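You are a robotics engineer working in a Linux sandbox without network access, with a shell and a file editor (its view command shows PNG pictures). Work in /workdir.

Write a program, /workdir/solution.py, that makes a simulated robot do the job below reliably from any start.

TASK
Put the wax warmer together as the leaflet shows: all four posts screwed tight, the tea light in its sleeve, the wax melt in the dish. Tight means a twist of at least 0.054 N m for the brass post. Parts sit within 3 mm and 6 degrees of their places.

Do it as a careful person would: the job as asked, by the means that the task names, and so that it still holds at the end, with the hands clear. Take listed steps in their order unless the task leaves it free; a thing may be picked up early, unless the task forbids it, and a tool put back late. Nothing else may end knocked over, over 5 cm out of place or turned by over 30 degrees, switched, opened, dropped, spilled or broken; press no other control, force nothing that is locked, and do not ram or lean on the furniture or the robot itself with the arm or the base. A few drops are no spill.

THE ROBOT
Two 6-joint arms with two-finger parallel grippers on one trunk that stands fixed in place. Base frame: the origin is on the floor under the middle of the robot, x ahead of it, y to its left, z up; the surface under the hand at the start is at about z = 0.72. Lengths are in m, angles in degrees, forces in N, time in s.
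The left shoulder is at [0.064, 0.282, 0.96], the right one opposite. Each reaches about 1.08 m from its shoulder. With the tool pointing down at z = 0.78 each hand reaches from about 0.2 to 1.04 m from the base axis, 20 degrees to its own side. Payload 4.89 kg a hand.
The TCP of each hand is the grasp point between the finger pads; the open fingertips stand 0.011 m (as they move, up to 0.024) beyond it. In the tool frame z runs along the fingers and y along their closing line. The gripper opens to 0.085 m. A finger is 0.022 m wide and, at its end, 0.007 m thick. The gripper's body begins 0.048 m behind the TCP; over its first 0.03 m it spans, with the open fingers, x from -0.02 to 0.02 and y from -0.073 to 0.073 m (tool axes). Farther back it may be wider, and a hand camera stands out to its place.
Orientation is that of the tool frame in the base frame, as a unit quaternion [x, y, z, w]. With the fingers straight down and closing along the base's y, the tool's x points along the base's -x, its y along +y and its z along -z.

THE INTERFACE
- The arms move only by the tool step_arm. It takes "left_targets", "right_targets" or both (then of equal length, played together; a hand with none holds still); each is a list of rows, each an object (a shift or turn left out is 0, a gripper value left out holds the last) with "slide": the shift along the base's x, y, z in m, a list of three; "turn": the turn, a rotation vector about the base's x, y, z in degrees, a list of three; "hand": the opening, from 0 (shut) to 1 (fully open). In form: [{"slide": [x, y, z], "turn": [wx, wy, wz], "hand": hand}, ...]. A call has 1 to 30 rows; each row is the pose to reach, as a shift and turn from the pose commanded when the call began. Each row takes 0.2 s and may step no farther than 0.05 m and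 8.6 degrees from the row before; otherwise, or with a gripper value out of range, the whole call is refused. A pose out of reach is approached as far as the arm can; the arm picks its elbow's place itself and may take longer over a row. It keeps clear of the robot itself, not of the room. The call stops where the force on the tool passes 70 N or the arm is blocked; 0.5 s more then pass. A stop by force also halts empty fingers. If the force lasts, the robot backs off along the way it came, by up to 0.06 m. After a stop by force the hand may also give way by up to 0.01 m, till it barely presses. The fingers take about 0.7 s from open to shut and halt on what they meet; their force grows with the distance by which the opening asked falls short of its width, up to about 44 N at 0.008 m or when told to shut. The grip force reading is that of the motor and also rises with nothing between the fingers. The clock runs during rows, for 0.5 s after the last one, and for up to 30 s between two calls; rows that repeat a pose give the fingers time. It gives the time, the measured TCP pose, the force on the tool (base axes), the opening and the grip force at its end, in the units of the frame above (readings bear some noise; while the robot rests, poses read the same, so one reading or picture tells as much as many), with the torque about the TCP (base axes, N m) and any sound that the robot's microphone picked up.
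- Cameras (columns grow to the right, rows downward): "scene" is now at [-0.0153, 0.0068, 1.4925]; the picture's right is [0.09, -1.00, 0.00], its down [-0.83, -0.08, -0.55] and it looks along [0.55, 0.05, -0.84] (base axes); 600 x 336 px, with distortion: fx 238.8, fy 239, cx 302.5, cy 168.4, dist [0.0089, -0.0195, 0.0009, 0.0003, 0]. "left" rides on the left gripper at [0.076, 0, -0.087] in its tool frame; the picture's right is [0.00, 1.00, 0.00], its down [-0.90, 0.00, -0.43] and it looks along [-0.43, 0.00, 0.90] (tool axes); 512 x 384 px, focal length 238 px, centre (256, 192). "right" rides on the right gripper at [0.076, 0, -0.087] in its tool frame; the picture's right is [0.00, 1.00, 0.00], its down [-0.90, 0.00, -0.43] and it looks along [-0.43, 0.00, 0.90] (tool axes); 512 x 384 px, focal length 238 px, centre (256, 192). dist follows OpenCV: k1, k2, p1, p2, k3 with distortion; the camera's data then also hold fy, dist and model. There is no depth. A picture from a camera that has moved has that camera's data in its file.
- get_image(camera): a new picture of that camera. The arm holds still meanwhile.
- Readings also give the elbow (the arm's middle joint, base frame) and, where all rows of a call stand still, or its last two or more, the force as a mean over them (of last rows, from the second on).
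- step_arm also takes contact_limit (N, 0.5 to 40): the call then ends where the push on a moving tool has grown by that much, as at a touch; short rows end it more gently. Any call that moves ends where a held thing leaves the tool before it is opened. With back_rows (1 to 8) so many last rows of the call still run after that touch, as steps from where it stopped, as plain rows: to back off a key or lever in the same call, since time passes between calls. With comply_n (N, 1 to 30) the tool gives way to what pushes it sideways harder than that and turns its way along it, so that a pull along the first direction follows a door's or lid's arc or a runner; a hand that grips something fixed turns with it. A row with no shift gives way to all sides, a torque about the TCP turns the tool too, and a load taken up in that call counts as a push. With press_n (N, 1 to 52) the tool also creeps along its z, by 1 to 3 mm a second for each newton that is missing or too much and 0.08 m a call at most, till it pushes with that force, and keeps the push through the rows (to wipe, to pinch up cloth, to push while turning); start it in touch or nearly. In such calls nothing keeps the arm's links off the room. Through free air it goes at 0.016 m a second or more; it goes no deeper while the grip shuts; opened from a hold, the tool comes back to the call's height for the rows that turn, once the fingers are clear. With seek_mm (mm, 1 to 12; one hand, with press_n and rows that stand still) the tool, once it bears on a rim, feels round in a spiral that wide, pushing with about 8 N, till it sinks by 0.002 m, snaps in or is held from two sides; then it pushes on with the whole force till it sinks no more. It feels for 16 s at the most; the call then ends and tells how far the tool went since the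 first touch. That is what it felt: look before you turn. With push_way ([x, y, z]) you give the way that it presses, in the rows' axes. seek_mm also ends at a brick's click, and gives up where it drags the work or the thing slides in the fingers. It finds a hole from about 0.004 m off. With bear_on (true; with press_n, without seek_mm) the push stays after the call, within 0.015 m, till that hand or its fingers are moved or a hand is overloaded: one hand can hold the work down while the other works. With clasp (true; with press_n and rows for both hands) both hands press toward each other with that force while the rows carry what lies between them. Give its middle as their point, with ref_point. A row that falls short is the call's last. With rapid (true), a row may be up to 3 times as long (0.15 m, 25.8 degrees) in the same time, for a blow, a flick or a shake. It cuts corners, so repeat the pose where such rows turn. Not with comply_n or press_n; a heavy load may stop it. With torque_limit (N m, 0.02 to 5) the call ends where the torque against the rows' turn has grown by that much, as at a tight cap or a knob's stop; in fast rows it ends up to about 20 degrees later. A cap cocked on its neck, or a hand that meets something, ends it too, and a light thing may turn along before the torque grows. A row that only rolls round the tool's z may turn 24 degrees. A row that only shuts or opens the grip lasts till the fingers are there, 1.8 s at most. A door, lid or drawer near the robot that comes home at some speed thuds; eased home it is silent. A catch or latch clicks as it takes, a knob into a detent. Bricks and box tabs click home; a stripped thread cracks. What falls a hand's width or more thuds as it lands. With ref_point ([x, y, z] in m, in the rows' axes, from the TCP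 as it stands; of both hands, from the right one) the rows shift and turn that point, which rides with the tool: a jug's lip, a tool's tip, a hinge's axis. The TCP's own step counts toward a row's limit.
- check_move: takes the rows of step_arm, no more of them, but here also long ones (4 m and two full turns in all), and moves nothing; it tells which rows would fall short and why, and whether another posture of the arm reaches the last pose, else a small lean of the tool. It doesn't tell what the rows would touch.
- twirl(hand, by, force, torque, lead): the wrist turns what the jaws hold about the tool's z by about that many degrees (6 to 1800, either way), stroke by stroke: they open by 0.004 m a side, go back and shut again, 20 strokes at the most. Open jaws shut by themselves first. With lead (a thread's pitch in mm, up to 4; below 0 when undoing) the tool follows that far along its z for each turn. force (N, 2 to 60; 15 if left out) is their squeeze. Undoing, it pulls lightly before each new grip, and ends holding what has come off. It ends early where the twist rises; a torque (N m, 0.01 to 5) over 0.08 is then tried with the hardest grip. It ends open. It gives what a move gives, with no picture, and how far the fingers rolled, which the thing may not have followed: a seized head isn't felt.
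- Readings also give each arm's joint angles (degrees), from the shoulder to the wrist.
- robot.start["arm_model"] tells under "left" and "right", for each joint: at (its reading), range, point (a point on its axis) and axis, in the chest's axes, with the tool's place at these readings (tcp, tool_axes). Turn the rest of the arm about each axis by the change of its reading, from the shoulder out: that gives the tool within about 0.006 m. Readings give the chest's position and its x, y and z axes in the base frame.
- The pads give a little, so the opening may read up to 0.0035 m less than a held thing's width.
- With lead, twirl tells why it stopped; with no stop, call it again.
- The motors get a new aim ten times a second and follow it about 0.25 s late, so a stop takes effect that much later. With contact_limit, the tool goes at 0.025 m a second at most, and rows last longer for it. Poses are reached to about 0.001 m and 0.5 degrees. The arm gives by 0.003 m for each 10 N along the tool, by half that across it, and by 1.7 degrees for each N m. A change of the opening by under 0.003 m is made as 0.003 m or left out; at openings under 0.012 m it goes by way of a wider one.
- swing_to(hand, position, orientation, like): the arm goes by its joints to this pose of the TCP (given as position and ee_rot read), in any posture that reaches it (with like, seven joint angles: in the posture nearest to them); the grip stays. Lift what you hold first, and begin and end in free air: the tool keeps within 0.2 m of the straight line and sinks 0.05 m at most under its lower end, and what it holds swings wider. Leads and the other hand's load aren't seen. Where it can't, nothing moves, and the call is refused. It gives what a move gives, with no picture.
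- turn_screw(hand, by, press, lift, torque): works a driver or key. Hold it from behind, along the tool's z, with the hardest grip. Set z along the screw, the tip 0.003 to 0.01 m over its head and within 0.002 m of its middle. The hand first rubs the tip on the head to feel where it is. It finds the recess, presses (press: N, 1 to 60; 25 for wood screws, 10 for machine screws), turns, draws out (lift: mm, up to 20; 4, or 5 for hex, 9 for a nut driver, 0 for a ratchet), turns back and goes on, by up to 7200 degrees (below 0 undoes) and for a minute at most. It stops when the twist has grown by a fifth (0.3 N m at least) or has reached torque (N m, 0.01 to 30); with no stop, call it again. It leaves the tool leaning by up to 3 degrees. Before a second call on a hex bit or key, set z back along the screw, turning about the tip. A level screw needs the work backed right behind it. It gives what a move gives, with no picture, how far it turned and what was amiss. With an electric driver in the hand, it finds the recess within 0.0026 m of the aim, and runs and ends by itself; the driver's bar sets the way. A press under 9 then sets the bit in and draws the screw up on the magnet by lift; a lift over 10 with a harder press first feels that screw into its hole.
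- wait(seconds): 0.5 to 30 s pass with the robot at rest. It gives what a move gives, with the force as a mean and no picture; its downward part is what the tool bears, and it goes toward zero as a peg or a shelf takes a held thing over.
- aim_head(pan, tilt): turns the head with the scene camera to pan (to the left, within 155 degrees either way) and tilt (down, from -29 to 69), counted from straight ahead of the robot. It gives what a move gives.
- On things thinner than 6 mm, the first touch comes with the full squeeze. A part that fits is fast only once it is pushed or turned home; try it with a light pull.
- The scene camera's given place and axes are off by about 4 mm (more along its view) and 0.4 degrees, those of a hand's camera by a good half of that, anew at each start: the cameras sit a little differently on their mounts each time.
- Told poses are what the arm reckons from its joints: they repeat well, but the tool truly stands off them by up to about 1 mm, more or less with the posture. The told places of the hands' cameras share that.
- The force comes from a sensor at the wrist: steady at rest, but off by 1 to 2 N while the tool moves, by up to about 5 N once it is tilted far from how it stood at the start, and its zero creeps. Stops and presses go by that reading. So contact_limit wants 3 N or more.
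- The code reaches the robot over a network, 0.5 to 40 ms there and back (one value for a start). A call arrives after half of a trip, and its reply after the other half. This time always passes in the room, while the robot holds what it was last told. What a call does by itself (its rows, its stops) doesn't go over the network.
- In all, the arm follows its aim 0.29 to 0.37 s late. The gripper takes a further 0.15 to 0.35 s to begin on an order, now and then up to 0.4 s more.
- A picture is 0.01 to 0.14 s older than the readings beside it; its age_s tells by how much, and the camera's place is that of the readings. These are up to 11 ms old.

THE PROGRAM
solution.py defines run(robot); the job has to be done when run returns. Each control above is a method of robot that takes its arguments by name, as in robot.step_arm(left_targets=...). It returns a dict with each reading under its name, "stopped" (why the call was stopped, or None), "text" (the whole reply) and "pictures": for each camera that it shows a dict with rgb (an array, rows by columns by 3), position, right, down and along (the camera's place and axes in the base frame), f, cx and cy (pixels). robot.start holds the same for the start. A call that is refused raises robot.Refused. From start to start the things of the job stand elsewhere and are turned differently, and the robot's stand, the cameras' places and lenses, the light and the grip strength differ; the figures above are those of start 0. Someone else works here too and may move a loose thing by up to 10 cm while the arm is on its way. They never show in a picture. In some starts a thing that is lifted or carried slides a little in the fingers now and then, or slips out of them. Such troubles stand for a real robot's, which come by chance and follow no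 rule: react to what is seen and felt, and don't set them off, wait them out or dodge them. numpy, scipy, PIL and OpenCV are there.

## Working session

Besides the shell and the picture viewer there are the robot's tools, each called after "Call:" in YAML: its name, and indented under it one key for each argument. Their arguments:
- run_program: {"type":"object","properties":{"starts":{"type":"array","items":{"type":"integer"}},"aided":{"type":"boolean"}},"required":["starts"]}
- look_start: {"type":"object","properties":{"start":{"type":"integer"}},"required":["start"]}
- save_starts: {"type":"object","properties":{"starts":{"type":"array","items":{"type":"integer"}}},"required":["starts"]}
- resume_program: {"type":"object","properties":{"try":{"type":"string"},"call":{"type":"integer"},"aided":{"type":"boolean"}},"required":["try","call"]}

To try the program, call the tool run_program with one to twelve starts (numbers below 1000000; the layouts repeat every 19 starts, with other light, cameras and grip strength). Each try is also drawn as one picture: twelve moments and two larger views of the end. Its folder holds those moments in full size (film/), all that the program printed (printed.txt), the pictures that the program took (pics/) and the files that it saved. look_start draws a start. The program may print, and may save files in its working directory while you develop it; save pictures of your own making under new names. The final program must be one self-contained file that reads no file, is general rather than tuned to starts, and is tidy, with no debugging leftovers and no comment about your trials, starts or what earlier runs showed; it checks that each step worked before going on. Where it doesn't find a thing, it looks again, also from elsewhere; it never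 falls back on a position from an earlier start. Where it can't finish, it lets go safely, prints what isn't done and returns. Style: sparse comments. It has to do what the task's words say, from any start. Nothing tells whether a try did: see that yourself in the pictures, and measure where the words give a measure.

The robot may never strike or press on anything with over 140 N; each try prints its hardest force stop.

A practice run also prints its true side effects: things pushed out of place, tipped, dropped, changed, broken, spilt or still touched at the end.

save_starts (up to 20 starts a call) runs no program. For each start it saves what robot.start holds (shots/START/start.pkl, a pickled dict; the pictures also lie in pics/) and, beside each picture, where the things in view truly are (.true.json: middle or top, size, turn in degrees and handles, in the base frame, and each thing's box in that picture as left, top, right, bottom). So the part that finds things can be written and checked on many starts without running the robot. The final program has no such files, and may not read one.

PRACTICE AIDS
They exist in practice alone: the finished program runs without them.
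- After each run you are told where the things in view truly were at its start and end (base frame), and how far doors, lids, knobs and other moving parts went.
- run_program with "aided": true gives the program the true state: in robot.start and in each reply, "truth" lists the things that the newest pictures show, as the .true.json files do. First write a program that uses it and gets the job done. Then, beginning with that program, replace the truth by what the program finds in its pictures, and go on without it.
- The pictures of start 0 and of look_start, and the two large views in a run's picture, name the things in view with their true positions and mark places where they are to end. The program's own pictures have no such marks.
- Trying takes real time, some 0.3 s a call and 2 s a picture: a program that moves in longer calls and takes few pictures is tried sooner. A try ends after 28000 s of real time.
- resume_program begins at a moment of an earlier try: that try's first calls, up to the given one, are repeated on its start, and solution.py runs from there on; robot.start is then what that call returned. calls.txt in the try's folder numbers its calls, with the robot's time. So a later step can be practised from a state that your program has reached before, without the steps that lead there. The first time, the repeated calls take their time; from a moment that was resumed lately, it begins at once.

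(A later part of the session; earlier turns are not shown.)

```bash
cd /workdir; cat dev/p5_job.py
```

```text
# ---------------------------------------------------------------- the job

HOVER = 0.055
PARKED = np.array([0.22, 0.26, 1.27])
TRIES = 10


class Job:
    def __init__(self, robot):
        self.robot, self.arm, self.left, self.bench = robot, Arm(robot, 'right'), Arm(robot, 'left'), Bench()
        self.lens = np.array([0.076, 0.0, -0.087]), self.arm.axes.T @ camera_pose(robot.start['pictures']['right'])[1]
        self.holding = self.held = None  # the held part's name, and its pose in the tool frame

    # -- looking

    def look(self):
        arm = self.arm
        picture = self.robot.get_image(camera='right')['pictures']['right']
        spheres = hand_spheres(arm.width)
        spheres = spheres[spheres[:, 2] > -0.09]
        blockers = np.c_[arm.position + spheres[:, :3] @ arm.axes.T, 1.3 * spheres[:, 3]]
        return View(picture, (arm.position + arm.axes @ self.lens[0], arm.axes @ self.lens[1]), blockers)

    def tour(self, poses):
        """A picture from each of these poses that the arm can get to."""
        for position, axes in poses:
            try:
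                self.arm.travel(self.bench.obstacles(), position, axes, hand=None if self.held else 0.085)
            except NoWay:
                continue
            yield self.look()

    def overviews(self):
        stations = (-0.13, -0.22, 0), (-0.1, -0.08, 30), (-0.08, -0.42, -10), (-0.2, -0.25, 0), (-0.05, -0.2, 70)
        return self.tour((self.bench.rack.at([x, y, 0.3]), aim(rad(heading))) for x, y, heading in stations)

    def close_views(self, place, height):
        """Pictures of a place from three sides."""
        outward, obstacles, poses = bearing(place - self.arm.root), self.bench.obstacles(), []
        for roll in (110, 0, -110):
            headings = outward + rad(roll) * np.array([1, 0.7, 0.45, 0.25])
            stances = chain(product(headings[:3], ((0, 0.015, 0), (0, 0.04, 15), (0.03, 0.08, 25))),
                            product(headings, [(0.02, 0.13, 35)]))
            options = [(np.r_[place[:2], self.bench.floor + height + rise] - back * way(heading), aim(heading, rad(pitch)))
                       for heading, (rise, back, pitch) in stances]
            poses += [pose for pose in options if self.arm.clearance(obstacles, *pose, 0.085) > 0.02][:1]
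        return list(self.tour(poses))

    def find_rack(self):
        """Finds the rack and the leaflet behind it."""
        bench, first = self.bench, View(self.robot.start['pictures']['scene'])
        places = lattice(np.arange(0.45, 0.95, 0.005), np.arange(-0.1, 0.5, 0.005), BENCH)
        beside = min(0.02, self.left.position[1] - 0.25)
        stations = (0.49, beside, 25), (0.45, beside + 0.03, 10), (0.49, beside - 0.07, 35)
        for view in self.tour((np.array([x, y, 1.06]), aim(0, rad(pitch))) for x, y, pitch in stations):
            for guess in spot([first, view], MODELS['rack'], places, count=3):
                bench.rack = guess
                bench.rack = fit([view], scan([view], bench.filled_rack(), 0.025))
                if bench.rack.support > 0.35:
                    sheet = MODELS['leaflet']
                    behind = bench.rack.position + lattice(np.arange(0.02, 0.12, 0.003), np.arange(-0.32, -0.06, 0.003), 0)
                    turns = [(spin(angle), sheet.face.mean(0)[2]) for angle in rad(ticks(8, 1))]
                    for bench.leaflet in spot([first, view], sheet, behind + sheet.face.mean(0) * [1, 1, 0], turns, 1):
                        return
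            bench.rack = None
        raise Trouble('the rack or the leaflet is not to be seen')

    def calibrate(self):
        """Finds the base, and from four views of it the camera's true seat on the hand and the bench's height."""
        bench, arm = self.bench, self.arm
        for view in self.overviews():
            bench.base = None
            bench.survey(view)
            for guess in bench.guesses('base', bench.mask(view, []))[:1]:
                bench.base, sightings = guess, []
                for roll, pitch, height in ((0, -25, 0.09), (-100, 0, 0.08), (0, 30, 0.07), (100, 0, 0.08)) * 3:
                    heading = bearing(bench.base.position - arm.root) + rad(roll)
                    arm.travel(bench.obstacles(), bench.base.position + height * UP, aim(heading, rad(pitch)))
                    view = self.look()
                    found = fit([view], scan([view], bench.warmer(), 0.015, spins(45, 3)), rise=0.005)
                    if found.support < SEEN:
                        break
                    bench.base = replace(found, position=np.r_[found.position[:2], bench.floor])
                    sightings = sightings[-3:] + [(view, found)]
                    if len(sightings) == 4:
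                        mount, base, misfit = calibrate(sightings)
                        if misfit < 3:
                            self.lens = self.lens[0] + self.lens[1] @ mount[:3], self.lens[1] @ turn(mount[3:])
                            bench.base, bench.floor = base, base.position[2]
                            bench.rack.position[2] = bench.floor
                            return
        raise Trouble('the base is not to be seen')

    @staticmethod
    def sight(view, thing, cover=(), turning=False):
        """The thing as a close picture shows it at or about its last place; None if it is not there."""
        found = fit([view], scan([view], thing, 0.015, spins(6 * turning, 2), cover), cover=cover)
        if found.support < SURE:
            places = thing.middle + lattice(ticks(0.13, 0.004), ticks(0.13, 0.004), 0)
            for guess in [found] * turning + spot([view], thing.model, places, [(thing.axes, 0.0)], 2):
                other = fit([view], scan([view], guess, 0.012, spins(180 * turning, 4), cover), cover=cover)
                if other.support > max(found.support, SEEN) + 0.05:
                    found = other
        return found if found.support > SEEN else None

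    def sight_warmer(self):
        """Brings the base's place up to date; tells whether it was still where the arm took it to be."""
        bench, before = self.bench, self.bench.base
        others = self.tour((before.position + [x, y, 0.2], aim(bearing(before.position - self.arm.root)))
                           for x, y in ((0, 0), (0.05, 0.05), (-0.03, 0.1), (-0.03, -0.1), (-0.1, 0)))
        for moved, view in enumerate(chain([self.look()], others)):
            found = self.sight(view, bench.warmer(), [self.carried()] if self.held else [], turning=True)
            if found:
                bench.base = found
                return not moved and gap(found.position, before.position) < 0.01 and abs(wrap(found.yaw - before.yaw)) < 0.2
        raise Trouble('the base is not to be seen')

    def inspect(self, name, place):
        """The part's pose, however it lies about this place; None if it is not there."""
        bench = self.bench
        for _ in range(2):
            near_warmer = gap(place, bench.base.position) < 0.12
            views = self.close_views(place, 0.13 + near_warmer * (0.02 + 0.3 * PARTS[name].seat))
            if len(views) < 2:
                return None
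            if near_warmer:
                cover = [] if name == 'post' else [bench.seat(name)]
                warmer = fit(views, scan(views, bench.warmer(), 0.008, spins(6, 2), cover), cover=cover)
                if warmer.support > 0.3:
                    bench.base = warmer
                else:
                    self.sight_warmer()
                if name != 'post' and (found := bench.in_seat(name, views)):
                    return found
            found = bench.make_out(name, views, place)
            if not found or found.support < 0.3:
                return None
            place, off = found.middle, gap(found.middle, place)
            if off < 0.045:
                break
        return found if found.support > 0.4 else None

    def locate(self, name):
        """Finds the part: standing on the bench or, if it has been handled, wherever it has ended up."""
        bench, views = self.bench, []
        if name in bench.astray:
            bench.loose.pop(name, None)
        for view in self.overviews():
            if name in bench.survey(view):
                return bench.loose[name]
            if name in bench.astray and not views:
                if found := self.inspect(name, bench.astray[name]):
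                    return found
                if name != 'post':
                    del bench.astray[name]
            views.append(bench.mask(view, bench.lookalikes(name)))
        hints = spot(views, MODELS[name], bench.places(0.005), bench.rests(name), 3) if views else []
        for place in [hint.middle for hint in hints] + [bench.base.position]:
            if found := self.inspect(name, place):
                bench.astray[name] = found.middle
                return found
        raise Trouble(f'the {name} is not to be seen')

    # -- handling

    def carried(self):
        """The held thing, in the base frame."""
        arm = self.arm
        return Thing(self.held.model, arm.position + arm.axes @ self.held.position, arm.axes @ self.held.axes)

    def has_hold(self):
        return self.arm.width > PARTS[self.holding].grip - 0.005

    def check_hold(self):
        if not self.has_hold():
            raise Trouble(f'the {self.holding} has left the fingers')

    def best(self, obstacles, positions, axes, costs, width, heights):
        """Which of the poses is cheapest, given room at these heights over it; also that room."""
        arm, positions, axes = self.arm, np.array(positions), np.array(axes)
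        room = np.min([arm.clearance(obstacles, positions + height * UP, axes, width, load=np.zeros((0, 4)))
                       for height in heights], axis=0)
        merit = 30 * np.minimum(room, 0.04) + 70 * np.minimum(room, 0.025) + 200 * np.minimum(room, 0.006)
        choice = int(np.argmax(merit - costs - 0.1 * np.abs(arm.posture(positions, axes)[2])))
        if room[choice] < -0.03:
            raise NoWay('there is no room for the hand')
        return choice, room[choice]

    @staticmethod
    def holds(name, upright):
        """Ways to hold a part: the fingertips' height on it, their pitch to its axis, and how far they stay back."""
        tips = [PARTS[name].tips]
        if name == 'top ring':
            return product(tips, [0], [0])
        if name != 'post':
            return chain(product(tips, [0, 15, 25, 35, 40, 45, 50, -15, -25, -35, -45], [0]),
                         product(tips, [35, 37.5, 40, 45], [0.01]))
        if upright:
            return product(tips, range(30, 70, 5), [0])
        return product(tips + [0.008, 0.028, 0.041, 0.067], [*range(-130, -39, 10), *range(30, 131, 10)], [0])

    def plan_grasp(self, name, thing):
        part, ring = PARTS[name], name == 'top ring'
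        options, costs = [], []
        for height, pitch, back in self.holds(name, thing.upright):
            axes = aim(QUARTER / 2, rad(pitch))
            position = (height + 0.008) * UP + (0.008 - tip_reach(part.grip)) * axes[:, 2] + 0.0364 * ring * axes[:, 1]
            position -= back * way(QUARTER / 2)
            for angle in np.arange(0, 360, 90 if ring else 2 if back else 5):
                turned = replace(thing, axes=thing.axes @ spin(rad(angle)))
                frame = turned.axes @ axes
                if frame[2, 2] < -0.3 and (ring or abs(frame[2, 1]) < 0.1):
                    lowest = (turned.at(position) + tip_reach(part.grip) * frame[:, 2])[2] - 0.011 * abs(frame[2, 0])
                    lift = max(0.0, self.bench.floor + 0.0012 - lowest)
                    options.append(Grasp(turned, position + lift * turned.axes[2], axes, 0.0, 0.0))
                    costs.append(0.04 * abs(pitch) + 2 * (pitch != 0) - 1.2 * (name == 'post' and -76 < pitch < 0)
                                 + 100 * (lift + back) + 30 * abs(height - part.tips) + 10 * abs(frame[2, 1])
                                 + 0.1 * (3 - np.trace(frame.T @ self.arm.axes)))
        if not options:
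            raise NoWay(f'the {name} lies so that it cannot be gripped')
        poses = [each.thing.at(each.position) for each in options], [each.thing.axes @ each.axes for each in options]
        for spare in (0.016 if ring or name == 'post' else 0.022, 0.009):
            choice, room = self.best(self.bench.obstacles(name), *poses, np.array(costs), part.grip + spare, (0, 0.025, HOVER))
            if room > 0.01:
                break
        return options[choice]._replace(width=part.grip + spare, room=room)

    def sight_again(self, name, thing):
        """The part as it is seen from just over it, or None."""
        bench, view = self.bench, self.look()
        if name in bench.astray:
            return thing if fit([view], thing, 0.001, 0.01, [bench.warmer()]).support > 0.25 else None
        if name != 'post':
            return self.sight(view, thing, [bench.warmer()], turning=name == 'top ring')
        slot = int(np.argmin(np.linalg.norm(bench.rack.at(SLOTS) - thing.position, axis=1)))
        rack = fit([view], scan([view], bench.filled_rack(slot), 0.012))
        if rack.support < SEEN:
            return None
        bench.rack = rack
        return replace(thing, position=rack.at(SLOTS[slot]))

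    def pick(self, name, thing):
        arm, bench, part = self.arm, self.bench, PARTS[name]
        for _ in range(4):
            bench.loose[name] = thing
            planned, position, axes, width, _ = self.plan_grasp(name, thing)
            arm.travel(bench.obstacles(), planned.at(position) + HOVER * UP, planned.axes @ axes, hand=width)
            thing = self.sight_again(name, planned)
            if thing is None:
                bench.letdowns.append(planned.position)
                raise Trouble(f'the {name} is not where it seemed to be')
            if gap(planned.position, thing.position) < 0.008 and np.trace(planned.axes.T @ thing.axes) > 2.98:
                break
        else:
            raise Trouble(f'the {name} does not stay in one place')
        bench.loose[name], bench.astray[name] = thing, thing.middle
        goal, frame = thing.at(position), thing.axes @ axes
        arm.line(goal + 0.04 * UP, frame)
        arm.settle(goal + 0.04 * UP, frame)
        if arm.touch(goal, frame, step=0.005, force=6) and np.linalg.norm(goal - arm.position) > 0.003:
            raise Trouble(f'the fingers met something on their way round the {name}')
        arm.settle(goal, frame)
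        if abs(arm.close() - part.grip) > 0.004:
            raise Trouble(f'the fingers did not close on the {name}')
        foot = (thing.position - arm.position) @ arm.axes
        self.holding = name
        self.held = Thing(thing.model, np.r_[foot[0], -position @ axes[:, 1], foot[2]], arm.axes.T @ thing.axes)
        rings = [circle(max(0.0, part.radius - 0.007), z, 12 if part.radius > 0.01 else 1)
                 for z in np.linspace(0.007, part.height - 0.007, 1 + int(part.height / 0.014))]
        arm.load = np.pad(self.held.at(np.vstack(rings)), ((0, 0), (0, 1)), constant_values=0.008)
        del bench.loose[name]
        arm.line(arm.position + 0.045 * UP, frame, step=0.012)
        self.check_hold()

    def pose_for(self, position, axes):
        """The tool's pose that puts the held thing there."""
        frame = axes @ self.held.axes.T
        return position - frame @ self.held.position, frame

    def release(self, rise):
        arm, name = self.arm, self.holding
        self.bench.astray[name] = self.carried().middle
        self.holding, self.held, arm.load = None, None, arm.load[:0]
        arm.open(PARTS[name].grip + (0.018 if name == 'post' else 0.008))
        arm.line(arm.position + rise * UP, step=0.015)

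    def set_down(self):
        """Puts the held thing on a free, handy spot of the bench: upright, unless it is a post that is lying."""
        arm, bench, name = self.arm, self.bench, self.holding
        obstacles, now, height = bench.obstacles(), self.carried(), PARTS[name].height / 2
        centre, pitch = self.held.at(height * UP), np.arctan2(-self.held.axes[0, 2], -self.held.axes[2, 2])
        if name == 'post' and not now.upright:
            pitch, height = wrap(pitch + QUARTER, np.pi), POST_RADIUS
        places = bench.places(0.025, inset=0.08)
        places = places[places[:, 0] < bench.rack.position[0] - 0.04]
        room = obstacles.distance(places + 0.005 * UP)
        frames = [aim(heading, pitch) for heading in rad(ticks(170, 20))]
        poses = [(place + height * UP - frame @ centre, frame)
                 for place in places[room >= min(0.09, np.quantile(room, 0.9))] for frame in frames]
        costs = [5 * gap(place, now.position) + 2 * gap(place, arm.root) + 0.2 * (3 - np.trace(frame.T @ arm.axes))
                 for place, frame in poses]
        choice, _ = self.best(obstacles, *zip(*poses), np.array(costs), PARTS[name].grip + 0.01, (0.003, HOVER))
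        position, axes = poses[choice]
        arm.travel(obstacles, position + 0.045 * UP, axes)
        self.check_hold()
        arm.touch(position - 0.006 * UP, axes, step=0.002)
        bench.loose[name] = self.carried()
        self.release(HOVER)

    def feel_in(self, position, axes):
        """Lowers the held thing into its seat, which lies lower than the rim round it."""
        arm, name = self.arm, self.holding
        rim, ahead = PARTS[name].rim, bearing(axes[:, 1]) + QUARTER
        levels, start = [rim], 0.018
        for far, angle in ((0, 0), (2.5, 0), (2.5, 180), (0, 0), (2.5, 60), (2.5, 240), (2.5, 120), (2.5, 300), (5, 0), (5, 180)):
            aimed = position + 0.001 * far * way(ahead + rad(angle))
            arm.settle(aimed + start * UP, axes)
            met = arm.touch(aimed - 0.005 * UP, axes)
            self.check_hold()
            if not met:
                raise Trouble(f'the {name} met nothing')
            if name == 'wax melt':
                return
            levels.append(arm.position[2] - position[2])
            level = max(levels[-3:])
            if levels[-1] > level - 0.7 * rim:
                arm.stir()
            height = arm.position[2] - position[2]
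            if height < level - rim / 2:
                return
            start = height + rim + 0.003
            arm.line(np.r_[arm.position[:2], position[2] + start], axes, step=0.006)
        raise Trouble(f'the {name} does not go in')

    def place(self, holes=(None,)):
        """Puts the held thing in its seat; a post goes into the handiest of the holes, which is given back."""
        arm, bench, name = self.arm, self.bench, self.holding
        part = PARTS[name]
        above = 0.04 if name == 'post' else max(0.103 - part.seat, 0.008) + 0.025
        options = list(product(holes, rad(np.arange(0, 360, 10.0 if name == 'post' else 90.0))))

        def pose(hole, angle):
            seat = bench.seat(name, hole)
            return self.pose_for(seat.position, seat.axes @ spin(angle))

        for _ in range(4):
            poses = [pose(*option) for option in options]
            costs = [0.2 * (3 - np.trace(frame.T @ arm.axes)) - 10 * bench.seat(name, hole).position[0]
                     for (hole, _), (_, frame) in zip(options, poses)]
            choice, room = self.best(bench.obstacles('base'), *zip(*poses), np.array(costs), part.grip + 0.01, (0, above))
            if room < -0.015:
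                raise NoWay(f'there is no room to put the {name} in')
            position, axes = poses[choice]
            arm.travel(bench.obstacles(), position + above * UP - 0.8 * part.radius * unit(axes[:, 0] * [1, 1, 0]), axes)
            self.check_hold()
            if self.sight_warmer():
                break
        else:
            raise Trouble('the base does not stay in one place')
        position, axes = pose(*options[choice])
        arm.line(position + above * UP, axes, step=0.015)
        arm.settle(position + above * UP, axes)
        if arm.touch(position + 0.018 * UP, axes, step=0.005, force=5):
            raise Trouble(f'the {name} met something over its seat')
        self.check_hold()
        self.feel_in(position, axes)
        self.release(0.045 if name == 'post' else above + 0.02)
        return options[choice][0]

    def make_room(self, name, thing):
        """Moves the nearest loose part away if it keeps the fingers from the thing; tells whether it did."""
        bench = self.bench
        if name not in bench.astray or self.plan_grasp(name, thing).room > 0:
            return False
        gaps = {other: gap(each.position, thing.middle) - PARTS[other].radius
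                for other, each in bench.loose.items() if other != name}
        if min(gaps.values(), default=1) > PARTS[name].radius + 0.025:
            return False
        bench.loose[name] = thing
        nearest = min(gaps, key=gaps.get)
        self.pick(nearest, bench.loose[nearest])
        self.set_down()
        del bench.astray[nearest]
        return True

    # -- the posts

    def set_post(self):
        """Stands a post in a free hole: one that has gone astray, else the next from the rack."""
        bench = self.bench
        holes = [hole for hole in range(len(HOLES)) if hole not in bench.posts]
        if 'post' not in bench.astray:
            slot = bench.stock.pop(0)
            try:
                self.pick('post', Thing(MODELS['post'], bench.rack.at(SLOTS[slot]), np.eye(3)))
            finally:
                if 'post' not in bench.astray:
                    bench.stock.append(slot)
        else:
            post = self.locate('post')
            for hole in holes:
                if post.upright and np.linalg.norm(post.position - bench.seat('post', hole).position + 0.002 * UP) < 0.004:
                    bench.posts[hole] = PARTS['post'].seat
                    return
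            if self.make_room('post', post):
                return
            self.pick('post', post)
        if -self.held.position @ self.held.axes[:, 2] < 0.035 or self.held.axes[2, 2] > -0.24:
            self.set_down()
        else:
            bench.posts[self.place(holes)] = PARTS['post'].seat

    def tighten(self, hole):
        arm, bench = self.arm, self.bench
        rolls = rad(np.arange(162, -163, -9.0))
        height = (SHOULDER - 0.024 + tip_reach(0.012)) * UP
        for _ in range(4):
            grasp = bench.seat('post', hole).position + height
            headings = arm.posture(grasp[None], aim(0)[None])[1][0] + rolls
            foot = bench.posts.pop(hole)
            room = arm.clearance(bench.obstacles(), [grasp] * len(rolls), [aim(heading) for heading in headings], 0.022)
            bench.posts[hole] = foot
            free = max(np.split(np.arange(len(rolls)), np.flatnonzero(room < 0.006)), key=len)
            free = free[room[free] >= 0.006]
            if len(free) < 10:
                raise NoWay('there is no room to turn the post')
            first, last = headings[free[0]], headings[free[-1]]
            arm.travel(bench.obstacles(), grasp + 0.04 * UP, aim(first), hand=0.03)
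            if self.sight_warmer():
                break
        else:
            raise Trouble('the base does not stay in one place')
        grasp = bench.seat('post', hole).position + height
        bench.astray['post'] = grasp
        del bench.posts[hole]
        arm.settle(grasp + 0.04 * UP, aim(first))
        if arm.touch(grasp, aim(first), step=0.005, force=6):
            raise Trouble('the fingers met something on their way round the post')
        arm.settle(grasp, aim(first))
        twist = self.screw(first, last)
        print(f'Post {len(bench.posts) + 1} is tight: {twist:.3f} N m.')
        bench.posts[hole] = SCREWED_IN
        del bench.astray['post']
        arm.open(0.03)
        arm.line(arm.position + 0.05 * UP)

    def screw(self, first, last):
        """Turns the post between the fingers in, in strokes from the first heading to the last; gives the final twist."""
        arm, turned = self.arm, 0.0
        zero = np.mean([arm.call('wait', seconds=0.5)['right_moment'][2] for _ in range(6)])

        def heading():
            return np.degrees(arm.unfold(arm.position, arm.axes)[5])

        def grip(need):
            if heading() - np.degrees(last) < need:
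                arm.open(0.022)
                back = np.degrees(first) - heading()
                arm.rows([{'turn': [0, 0, angle]} for angle in [*np.linspace(0, back, int(back / 23) + 2)[1:], back]])
            if arm.width > 0.016 and abs(arm.close() - PARTS['post'].grip) > 0.004:
                raise Trouble('the fingers did not close on the post')

        for _ in range(30):
            grip(50)
            before, (step, limit) = heading(), (23, 0.07) if turned < 1150 else (11, 0.05)
            angles = np.arange(step, before - np.degrees(last) + 3, step)
            stopped = arm.rows([{'turn': [0, 0, -angle]} for angle in angles], torque_limit=limit, press_n=5)['stopped']
            turned += before - heading()
            if stopped or turned > 1600:
                grip(40)
                twists = []
                while len(twists) < 3 or len(twists) < 12 and 0.025 < np.mean(twists[-3:]) < 1.6 * TIGHT:
                    arm.rows([{'turn': [0, 0, -3]}] * 2, press_n=4, bear_on=True)
                    twists.append(arm.reading('moment')[2] - zero)
                if np.mean(twists[-3:]) >= 1.6 * TIGHT:
                    return np.mean(twists[-3:])
                if len(twists) == 12 and np.mean(twists[4:]) > 1.15 * TIGHT:
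                    return np.mean(twists[4:])
            if turned > 2300:
                break
        raise Trouble('the post does not come tight')

    def mount_post(self):
        """Takes one post a step further; tells whether it is tight."""
        for hole, foot in self.bench.posts.items():
            if foot != SCREWED_IN:
                self.tighten(hole)
                return True
        self.set_post()
        return False

    # -- the other parts

    def fit_part(self, name):
        """Takes the part a step further; tells whether it is seen to sit in its place."""
        bench, thing = self.bench, self.locate(name)
        off = thing.position - bench.seat(name).position
        if np.hypot(*off[:2]) < 0.0025 and abs(off[2]) < 0.003 and thing.axes[2, 2] > np.cos(rad(5)):
            print(f'The {name} is in its place, {1000 * np.linalg.norm(off):.1f} mm off.')
            bench.fitted.append(name)
            del bench.astray[name]
            return True
        if not self.make_room(name, thing):
            self.pick(name, thing)
            if self.held.axes[2, 2] > -0.99:
                self.set_down()
            else:
                self.place()
        return False

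    # -- troubles

    def regroup(self):
        """Gets the hand empty and clear."""
        arm, clear = self.arm, self.bench.floor + 0.14
        arm.call('wait', seconds=1)
        if not self.held:
            arm.open(arm.width + 0.012)
        elif not self.has_hold():
            self.release(0.0)
        arm.line(np.r_[arm.position[:2], max(arm.position[2], clear)], step=0.015)
        if self.held:
            self.set_down()

    def persist(self, step, *arguments):
        """Repeats a step until it tells that it is done, getting clear after each trouble."""
        troubled = False
        for _ in range(TRIES):
            try:
                if troubled:
                    self.regroup()
                troubled = False
                if step(*arguments):
                    return
            except Trouble as trouble:
                print(f'Trouble: {trouble}.')
                troubled = True
        raise Trouble('too many tries')

    def park_left(self):
        """Takes the idle arm round the shelf's front and out of the other's way."""
        middle, half = np.array(SHELF_FRONT)
        shelf = Obstacles(self.bench.floor, [(self.bench.rack.position + middle, np.eye(3), half)])
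        with suppress(NoWay):
            self.left.follow(self.left.route(shelf, PARKED, aim(0), self.left.width, margin=0.04), contact_limit=8)

    def assemble(self):
        self.left.line(np.r_[self.left.position[:2], 1.13], step=0.04)
        self.find_rack()
        self.park_left()
        self.calibrate()
        for _ in HOLES:
            self.persist(self.mount_post)
        for name in list(PARTS)[1:]:
            self.persist(self.fit_part, name)

    def withdraw(self):
        arm = self.arm
        try:
            if self.held:
                self.regroup()
        except Trouble:
            if self.held:
                arm.touch(np.r_[arm.position[:2], self.bench.floor], step=0.004)
                self.release(HOVER)
        arm.open(arm.width + 0.012)
        arm.line(np.r_[arm.position[:2], max(arm.position[2], self.bench.floor + 0.24)])


def run(robot):
    job = Job(robot)
    try:
        job.assemble()
        print('The wax warmer is assembled.')
    except (Trouble, robot.Refused) as trouble:
        posts = len(HOLES) - list(job.bench.posts.values()).count(SCREWED_IN)
        missing = [f'{posts} of the posts'] * (posts > 0) + [name for name in list(PARTS)[1:] if name not in job.bench.fitted]
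        print(f'Gave up ({trouble}). Not done: {", ".join(missing)}.')
    job.withdraw()
```

```bash
cd /workdir; cat dev/p1_core.py dev/p2_see.py
```

```text
"""Assembles the wax warmer: posts, tea light, sleeve, top ring, dish, wax melt."""
from collections import namedtuple
from contextlib import suppress
from copy import copy
from dataclasses import dataclass, replace
from itertools import chain, product

import cv2
import numpy as np
from scipy import ndimage
from scipy.optimize import least_squares
from scipy.spatial.transform import Rotation

UP = np.array([0.0, 0.0, 1.0])
DOWN = np.diag([-1.0, 1.0, -1.0])
QUARTER = np.pi / 2
rad = np.radians


class Trouble(Exception):
    """A step did not work out."""


class NoWay(Trouble):
    """The arm cannot get there, and has not moved."""


def turn(vector):
    return Rotation.from_rotvec(vector).as_matrix()


def spin(angle):
    return turn([0.0, 0.0, angle])


def aim(heading, pitch=0.0):
    """Tool axes: fingers down, camera looking along heading, fingertips swung that way by pitch."""
    return spin(heading) @ turn([0.0, -pitch, 0.0]) @ DOWN


def way(angle):
    return np.stack([np.cos(angle), np.sin(angle), np.zeros_like(angle)], -1)


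def bearing(vector):
    return np.arctan2(vector[..., 1], vector[..., 0])


def wrap(angle, period=2 * np.pi):
    return (angle + period / 2) % period - period / 2


def unit(vector):
    return vector / np.maximum(np.linalg.norm(vector, axis=-1, keepdims=True), 1e-12)


def gap(a, b):
    return float(np.hypot(*(np.asarray(a)[:2] - np.asarray(b)[:2])))


def circle(radius, z, count=12):
    return radius * way(np.arange(count) * 2 * np.pi / count) + z * UP


def lattice(xs, ys, zs):
    return np.stack(np.meshgrid(xs, ys, zs, indexing='ij'), -1).reshape(-1, 3).astype(float)


def ticks(half, step):
    return np.arange(-int(half / step), int(half / step) + 1) * step


def spins(half, step):
    """Rotation vectors about the vertical, up to so many degrees either way."""
    return rad(lattice(0, 0, ticks(half, step)))


def tipped(heading, lean):
    """Axes whose z leans from the vertical toward the heading."""
    return spin(heading) @ turn([0.0, lean, 0.0])


# ---------------------------------------------------------------- the kit (m)

BENCH = 0.72
BASE_RADIUS, BASE_TOP, COLLAR_TOP = 0.0517, 0.020, 0.026
HOLES = circle(0.040, BASE_TOP, 4)
POST_RADIUS, POST_LENGTH, STUD, SHOULDER, STUD_DROP = 0.006, 0.091, 0.008, 0.081, 0.0045
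SLOTS, RACK_TOP = lattice(0, [-0.072, -0.024, 0.024, 0.072], 0.004), 0.028
SHEET = turn([0.0, rad(30), 0.0])
TIGHT = 0.054

# Colours as log(red / green), log(blue / green) and log brightness against the bench, and their spreads.
CLAY = (0.47, -0.31, 0.0), (0.11, 0.11, 9.0)
WOOD = (0.20, -0.32, 0.0), (0.07, 0.12, 9.0)
AMBER = (0.24, -0.33, 0.0), (0.10, 0.15, 9.0)
BRASS = (0.24, -0.62, 0.0), (0.08, 0.26, 9.0)
PURPLE = (0.20, 0.33, 0.0), (0.09, 0.13, 9.0)
WHITE = (0.025, -0.03, 0.42), (0.05, 0.05, 0.17)
CREAM = (0.03, -0.055, 0.20), (0.025, 0.028, 0.17)

# shape: cylinders (x, y, radius, bottom, top), the flat ones being mere circles.
# face: points that show the colour; around: points that do not.
Model = namedtuple('Model', 'shape colour face around')


def post_shape(x, y, foot, hidden=STUD):
    return [(x, y, 0.0058, foot + hidden, foot + SHOULDER), (x, y, 0.003, foot + SHOULDER, foot + 0.087)]


def sheet_spots(grow):
    """Points on (or, grown, around) the three large clay-coloured pictures of the leaflet."""
    spots = [(-0.1, 0.048, 0.027, 0.027), (0.153, 0.214, 0.036, 0.019), (0.102, 0.068, 0.016, 0.003),
             (0.102, 0.023, 0.016, 0.002)]
    dial = circle(1.0, 0.0)
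    return np.vstack([np.c_[dial[:, 2], y + (a + grow) * dial[:, 0], z + (b + grow) * dial[:, 1]]
                      for y, z, a, b in spots]) @ SHEET.T


MODELS = {
    'base': Model([(0, 0, BASE_RADIUS, 0, BASE_TOP), (0, 0, 0.0225, BASE_TOP, COLLAR_TOP),
                   (0, 0, 0.0205, COLLAR_TOP, COLLAR_TOP)], CLAY,
                  np.vstack([circle(0.045, BASE_TOP), circle(0.008, BASE_TOP)]), circle(0.068, 0.01, 16)),
    'post': Model(post_shape(0, 0, 0) + [(0, 0, 0.0023, 0.0005, STUD), (0, 0, 0.0015, 0.087, POST_LENGTH)], BRASS,
                  lattice(0, 0, np.linspace(0.012, 0.078, 12)), lattice(0, [-0.014, 0.014], np.linspace(0, 0.09, 7))),
    'tea light': Model([(0, 0, 0.019, 0, 0.0157)], WHITE,
                       np.vstack([circle(0.007, 0.016, 6), circle(0.014, 0.016)]), circle(0.028, 0.016, 16)),
    'sleeve': Model([(0, 0, 0.027, 0, 0.046), (0, 0, 0.024, 0.046, 0.046)], AMBER,
                    np.vstack([circle(0.022, 0.038), circle(0.022, 0.02)]), circle(0.05, 0.023, 16)),
    'top ring': Model([(0, 0, BASE_RADIUS, 0, 0.015), (0, 0, 0.0235, 0.015, 0.015)]
                      + [(x, y, 0.0035, 0.015, 0.015) for x, y, _ in HOLES], CLAY,
                      np.vstack([circle(0.031, 0.015), circle(0.046, 0.015)]),
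                      np.vstack([circle(0.066, 0.008), circle(0.005, 0.008)])),
    'dish': Model([(0, 0, 0.029, 0.008, 0.024), (0, 0, 0.0255, 0.024, 0.024)], CREAM,
                  np.vstack([circle(0.01, 0.018, 6), circle(0.026, 0.022, 16)]), circle(0.042, 0.016, 16)),
    'wax melt': Model([(0, 0, 0.0153, 0, 0.02)], PURPLE,
                      np.vstack([circle(0.004, 0.01, 4), circle(0.01, 0.01, 8)]), circle(0.03, 0.01, 16)),
    'rack': Model([], WOOD, lattice([-0.011, 0.0], [-0.088, -0.048, -0.036, 0.0, 0.036, 0.048, 0.088], 0.022),
                  np.vstack([lattice([-0.04, 0.04], np.linspace(-0.09, 0.09, 5), 0.0),
                             lattice([-0.02, -0.01, 0.0], [-0.116, -0.108, 0.125], 0.018)])),
    'leaflet': Model([], CLAY, sheet_spots(0.0), sheet_spots(0.014)),
}

# grip: width between the pads; tips: height of the fingertips on the part; seat: height of its foot when fitted;
# rim: how much higher it rests when it misses its seat.
Part = namedtuple('Part', 'radius height grip tips seat rim')
PARTS = {
    'post': Part(POST_RADIUS, POST_LENGTH, 0.012, 0.054, BASE_TOP - STUD_DROP, STUD_DROP),
    'tea light': Part(0.019, 0.016, 0.038, 0.0072, 0.020, 0.006),
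    'sleeve': Part(0.027, 0.046, 0.054, 0.024, 0.020, 0.006),
    'top ring': Part(0.052, 0.015, 0.031, 0.002, 0.092, 0.010),
    'dish': Part(0.029, 0.024, 0.058, 0.010, 0.099, 0.008),
    'wax melt': Part(0.016, 0.020, 0.032, 0.011, 0.113, 0.010),
}

# thing: the part, turned to suit; position and axes: the tool's in that part's frame; width: the opening to go in with.
Grasp = namedtuple('Grasp', 'thing position axes width room')


# ---------------------------------------------------------------- seeing

SEEN, SURE = 0.45, 0.6  # shares of a thing's edges that a picture bears out


@dataclass
class Thing:
    model: Model
    position: np.ndarray
    axes: np.ndarray
    support: float = 0.0

    @property
    def yaw(self):
        return float(bearing(self.axes[:, 0]))

    @property
    def upright(self):
        return self.axes[2, 2] > 0.9

    @property
    def middle(self):
        return self.at(self.model.face.mean(0))

    def at(self, local):
        return self.position + np.asarray(local, float) @ self.axes.T

    def moved(self, change):
        """Shifted by the first three numbers and turned about its middle by the last three."""
        twist = turn(change[3:])
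        return Thing(self.model, self.middle + change[:3] - twist @ (self.middle - self.position), twist @ self.axes)


def camera_pose(picture):
    axes = np.array([picture[key] for key in ('right', 'down', 'along')], float).T
    return np.array(picture['position'], float), Rotation.from_matrix(axes).as_matrix()


class View:
    """One picture; blockers are spheres (x, y, z, radius) that stand in its way."""
    EDGE = 0.025

    def __init__(self, picture, pose=None, blockers=()):
        self.position, self.axes = pose or camera_pose(picture)
        self.focal = np.array([picture['f'], picture.get('fy', picture['f'])], float)
        self.centre = np.array([picture['cx'], picture['cy']], float) - 0.5
        self.dist = np.array(picture.get('dist', np.zeros(5)), float)
        rgb = cv2.GaussianBlur(np.asarray(picture['rgb'], np.float32)[..., :3], (0, 0), 0.6) + 6
        self.clear = np.zeros(rgb.shape[:2], np.float32)
        self.clear[4:-4, 4:-4] = 1
        for sphere in blockers:
            self.hide(sphere[:3] + circle(sphere[3], 0.0) @ self.axes.T)

        opponent = rgb @ np.array([[0.33, 1.2, 0.6], [0.34, -1.2, 0.6], [0.33, 0, -1.2]], np.float32)
        level = cv2.GaussianBlur(opponent[..., 0], (0, 0), 5)[..., None] + 15
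        self.slopes = [cv2.Scharr(opponent, -1, *order, scale=1 / 32) / level for order in ((1, 0), (0, 1))]
        grain = ((self.slopes[0] + 1j * self.slopes[1]) ** 2).sum(-1)
        grain /= np.abs(grain) + self.EDGE ** 2
        self.grain = np.dstack([grain.real, grain.imag]).astype(np.float32)

        self.tint = np.log(rgb) @ np.array([[1, 0, 1 / 3], [-1, -1, 1 / 3], [0, 1, 1 / 3]], np.float32)
        bench = self.read(self.tint, self.project(lattice(np.arange(0.3, 0.8, 0.01), np.arange(-0.4, 0.4, 0.01), BENCH)))
        grey = bench[(np.hypot(bench[:, 0], bench[:, 1]) < 0.2) & (bench[:, 2] > 4.2)]
        if len(grey):
            self.tint -= np.median(grey, axis=0)

    def hide(self, corners):
        corners = corners[(corners - self.position) @ self.axes[:, 2] > 0.005]
        if len(corners) > 2:
            cv2.fillConvexPoly(self.clear, cv2.convexHull(self.project(corners).round().astype(np.int32)), 0)

    def project(self, points):
        local = (points - self.position) @ self.axes
        flat = local[..., :2] / np.maximum(local[..., 2:], 1e-3)
        k1, k2, p1, p2, k3 = self.dist
        x, y, r2 = flat[..., 0], flat[..., 1], np.minimum((flat ** 2).sum(-1), 2.5)
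        bent = flat * (1 + r2 * (k1 + r2 * (k2 + r2 * k3)))[..., None]
        bent += np.stack([2 * p1 * x * y + p2 * (r2 + 2 * x * x), p1 * (r2 + 2 * y * y) + 2 * p2 * x * y], -1)
        return np.clip(bent * self.focal + self.centre, -1e4, 1e4)

    @staticmethod
    def read(image, pixels):
        grid = np.ascontiguousarray(pixels.reshape(len(pixels), -1, 2), np.float32)
        return cv2.remap(image, grid, None, cv2.INTER_LINEAR).reshape(pixels.shape[:-1] + image.shape[2:])

    def likeness(self, model, positions, axes):
        """How well the colours suit the model at each position, from 0 to 1."""
        if len(positions) > 20000:
            return np.concatenate([self.likeness(model, some, axes) for some in np.array_split(positions, 2)])
        pixels = [self.project(positions[:, None] + points @ axes.T) for points in (model.face, model.around)]
        tints, seen = ([self.read(image, each) for each in pixels] for image in (self.tint, self.clear))
        ground = np.median(np.where(seen[1][..., None] > 0, tints[1], 0), axis=1, keepdims=True)
        colour, spread = model.colour
        colour = colour + np.clip(ground, [-0.04, -0.04, -1], [0.04, 0.04, 1])
        face, around = ((np.exp(-0.5 * (((tint - colour) / spread) ** 2).sum(-1)) * mask).sum(1)
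                        / np.maximum(mask.sum(1), 0.7 * mask.shape[1]) for tint, mask in zip(tints, seen))
        return face * (1 - around) ** 2

    def votes(self, colour, points):
        """Whether each point shows the colour (1), does not (-9) or is out of sight (0)."""
        match = ndimage.binary_closing((((self.tint - colour[0]) / colour[1]) ** 2).sum(-1) < 1.9, iterations=2)
        return self.read(np.where(match, 1, -9).astype(np.float32) * self.clear, self.project(points))

    def outline(self, thing, cover=()):
        """The thing's visible edges: points, their pixels and their normals in the picture."""
        eye = (self.position - thing.position) @ thing.axes
        step = 2.2 * np.linalg.norm(eye) / self.focal[0]
        points, tangents = [], []
        for x, y, radius, bottom, top in thing.model.shape:
            angles = np.linspace(0, 2 * np.pi, max(12, int(np.sqrt(radius * 0.012) * 2 * np.pi / step)), endpoint=False)
            for z in {bottom, top}:
                points.append(radius * way(angles) + [x, y, z])
                tangents.append(way(angles + np.pi / 2))
            heights = np.arange(bottom + step, top - step / 2, 1.5 * step)
            toward = eye - [x, y, 0]
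            half = np.arccos(min(1.0, radius / max(np.hypot(*toward[:2]), 1e-6)))
            for side in (-half, half):
                points.append(radius * way(bearing(toward) + side) + [x, y, 0] + heights[:, None] * UP)
                tangents.append(np.tile(UP, (len(heights), 1)))
        points, tangents = thing.at(np.vstack(points)), np.vstack(tangents) @ thing.axes.T
        keep = self.read(self.clear, self.project(points)) > 0.5
        for other in (thing, *cover):
            keep &= ~self.behind(other, points)
        points, tangents = points[keep], tangents[keep]
        pixels = self.project(points)
        along = unit(self.project(points + 1e-4 * tangents) - pixels)
        return points, pixels, along[:, ::-1] * [1, -1]

    def behind(self, thing, points):
        local = (points - thing.position) @ thing.axes
        rays = (self.position - thing.position) @ thing.axes - local
        rays[:, 2] += 1e-9
        hidden = np.zeros(len(points), bool)
        for x, y, radius, bottom, top in thing.model.shape:
            if top > bottom:
                ends = np.sort((np.array([bottom + 1e-4, top - 1e-4]) - local[:, 2:]) / rays[:, 2:], axis=1)
                first, last, out = np.maximum(ends[:, 0], 0), np.minimum(ends[:, 1], 1), local[:, :2] - [x, y]
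                nearest = np.clip(-(out * rays[:, :2]).sum(1) / ((rays[:, :2] ** 2).sum(1) + 1e-12), first, last)
                hidden |= (first < last) & (np.hypot(*(out + nearest[:, None] * rays[:, :2]).T) < 0.985 * radius)
        return hidden

    def edges(self, pixels, normals, reach):
        """For each sample: how far along its normal the picture's edge lies, and how clear that is."""
        offsets = np.arange(-reach - 0.5, reach + 0.6, 0.5)
        grid = pixels[:, None] + offsets[:, None] * normals[:, None]
        slope = sum(self.read(self.slopes[k], grid) * normals[:, None, k:k + 1] for k in (0, 1))
        profile = np.linalg.norm(slope, axis=-1)
        before, peak, after = profile[:, :-2], profile[:, 1:-1], profile[:, 2:]
        clear = np.where((peak >= before) & (peak > after), peak ** 2 / (peak ** 2 + self.EDGE ** 2), 0)
        best = np.arange(len(pixels)), np.argmax(clear * np.exp(-(offsets[1:-1] / reach) ** 2), axis=1)
        shift = 0.25 * (after - before)[best] / np.maximum((2 * peak - before - after)[best], 1e-6)
        return offsets[1:-1][best[1]] + np.clip(shift, -0.25, 0.25), clear[best]

    def agreement(self, thing, shifts, cover):
        """How well the picture's edges run along the thing's, for each shift of it."""
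        points, _, normals = self.outline(thing, cover)
        if len(points) < 12:
            return np.zeros(len(shifts))
        double = np.c_[normals[:, 0] ** 2 - normals[:, 1] ** 2, 2 * normals[:, 0] * normals[:, 1]]
        return (self.read(self.grain, self.project(points + shifts[:, None])) * double).sum(-1).mean(1)

    def pulls(self, thing, reach, cover):
        """For each edge sample: its miss in pixels, its clearness, and its rate with each way that the thing can move."""
        points, pixels, normals = self.outline(thing, cover)
        if not len(points):
            return np.zeros((0, 8))
        local = (points - thing.position) @ thing.axes
        rates = [((self.project(thing.moved(1e-4 * nudge).at(local)) - pixels) * normals).sum(1) / 1e-4
                 for nudge in np.eye(6)]
        return np.stack([*self.edges(pixels, normals, reach), *rates], 1)


def spot(views, model, places, attitudes=None, count=4):
    """The likeliest poses by colour, well apart; an attitude is a set of axes with the height of the middle."""
    middle = model.face.mean(0)
    attitudes = attitudes or [(np.eye(3), middle[2])]
    starts = [places + height * UP - axes @ middle for axes, height in attitudes]
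    scores = np.array([np.mean([view.likeness(model, start, axes) for view in views], axis=0)
                       for start, (axes, _) in zip(starts, attitudes)])
    found = []
    while len(found) < count and scores.max() > 0.1:
        k, n = np.unravel_index(scores.argmax(), scores.shape)
        found.append(Thing(model, starts[k][n], attitudes[k][0], float(scores[k, n])))
        scores[:, np.linalg.norm(places - places[n], axis=1) < 0.04] = 0
    return found


def scan(views, thing, reach, turns=spins(0, 1), cover=(), rise=0.0):
    """The thing at that turn and shift, within reach sideways and rise upward, at which its edges agree best."""
    step = max(0.0008, 1.2 * np.linalg.norm(views[0].position - thing.position) / views[0].focal[0])
    shifts = lattice(ticks(reach, step), ticks(reach, step), ticks(rise, 2 * step))
    scores = np.array([sum(view.agreement(thing.moved([0, 0, 0, *twist]), shifts, cover) for view in views)
                       for twist in turns])
    k, n = np.unravel_index(scores.argmax(), scores.shape)
    return thing.moved([*shifts[n], *turns[k]])


def fit(views, thing, rise=0.0003, tilt=0.0001, cover=()):
    """Draws the thing onto the pictures' edges; rise and tilt say how far its height and its lean are in doubt."""
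    change, prior = np.zeros(6), 1 / np.square([0.01, 0.01, rise, tilt, tilt, 0.2])
    fitted = thing.moved(change)
    for reach, soft in ((2.5, 1.5), (2.0, 1.0), (1.5, 0.6), (1.5, 0.5), (1.5, 0.5)):
        pulls = np.vstack([view.pulls(fitted, reach, cover) for view in views])
        if len(pulls) < 12:
            return fitted
        misses, clear, rates = pulls[:, 0], pulls[:, 1], pulls[:, 2:]
        weighted = rates.T * clear / (1 + (misses / soft) ** 2)
        change += np.linalg.solve(weighted @ rates + np.diag(prior), weighted @ misses - prior * change)
        fitted = thing.moved(change)
    fitted.support = float(np.mean(clear * (np.abs(misses) < 0.8)))
    return fitted


def shows_colour(views, thing):
    """Whether any picture shows the thing's hue where it is taken to be, in light or shade."""
    colour, spread = thing.model.colour
    plain = thing.model._replace(colour=(colour, (1.3 * spread[0], 1.3 * spread[1], 9.0)), around=thing.model.around + 9)
    return max(view.likeness(plain, thing.position[None], thing.axes)[0] for view in views) > 0.2


def carve_posts(views, xs, ys, zs):
    """Likely poses of a post in any attitude: the big lumps of this grid that look like brass from all sides."""
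    grid = lattice(xs, ys, zs).reshape(len(xs), -1, 3)
    solid = sum(view.votes(BRASS, grid) for view in views) > 1.5
    labels = ndimage.label(solid.reshape(len(xs), len(ys), len(zs)))[0].reshape(solid.shape)
    found = []
    for label in np.argsort(-np.bincount(labels.ravel())[1:])[:3] + 1:
        lump = grid[labels == label]
        if len(lump) * (xs[1] - xs[0]) ** 3 > 1e-6:
            along = np.linalg.svd(lump - lump.mean(0), full_matrices=False)[2][0]
            found.append(Thing(MODELS['post'], lump.mean(0) - POST_LENGTH / 2 * along,
                               tipped(bearing(along), np.arccos(along[2]))))
    return found


def right_way_round(views, post, cover):
    """The post or its reverse; the threaded stud is the darker end."""
    ends = post.at([lattice(0, [-0.0008, 0.0008], [z - 0.001, z + 0.001]) for z in (STUD - 0.004, SHOULDER + 0.004)])
    stud, pin = np.mean([view.read(view.tint, view.project(ends))[..., 2].mean(1) for view in views], axis=0)
    reverse = fit(views, post.moved([0, 0, 0, *np.pi * post.axes[:, 1]]), cover=cover)
    post = fit(views, post, cover=cover)
    return post if pin - stud + 3 * (post.support - reverse.support) + post.axes[2, 2] ** 5 > 0 else reverse


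def calibrate(sightings):
    """The hand camera's offset on its mount, from fits of one resting thing; also the thing's place and the misfit."""
    def misfit(unknown):
        errors = list(unknown[:6] / ([0.003] * 3 + [rad(0.3)] * 3))
        for view, thing in sightings:
            twist = view.axes @ turn(unknown[3:6]) @ view.axes.T
            place = view.position + view.axes @ unknown[:3] + twist @ (thing.position - view.position)
            yaw = bearing(twist @ thing.axes[:, 0])
            errors += [*(place - unknown[6:9]) / 0.0004, wrap(yaw - unknown[9], np.pi / 2) / rad(0.15)]
        return errors

    first = sightings[0][1]
    result = least_squares(misfit, np.r_[np.zeros(6), first.position, first.yaw], x_scale=0.001)
    return result.x[:6], Thing(first.model, result.x[6:9], spin(result.x[9])), np.abs(result.fun).max()
```

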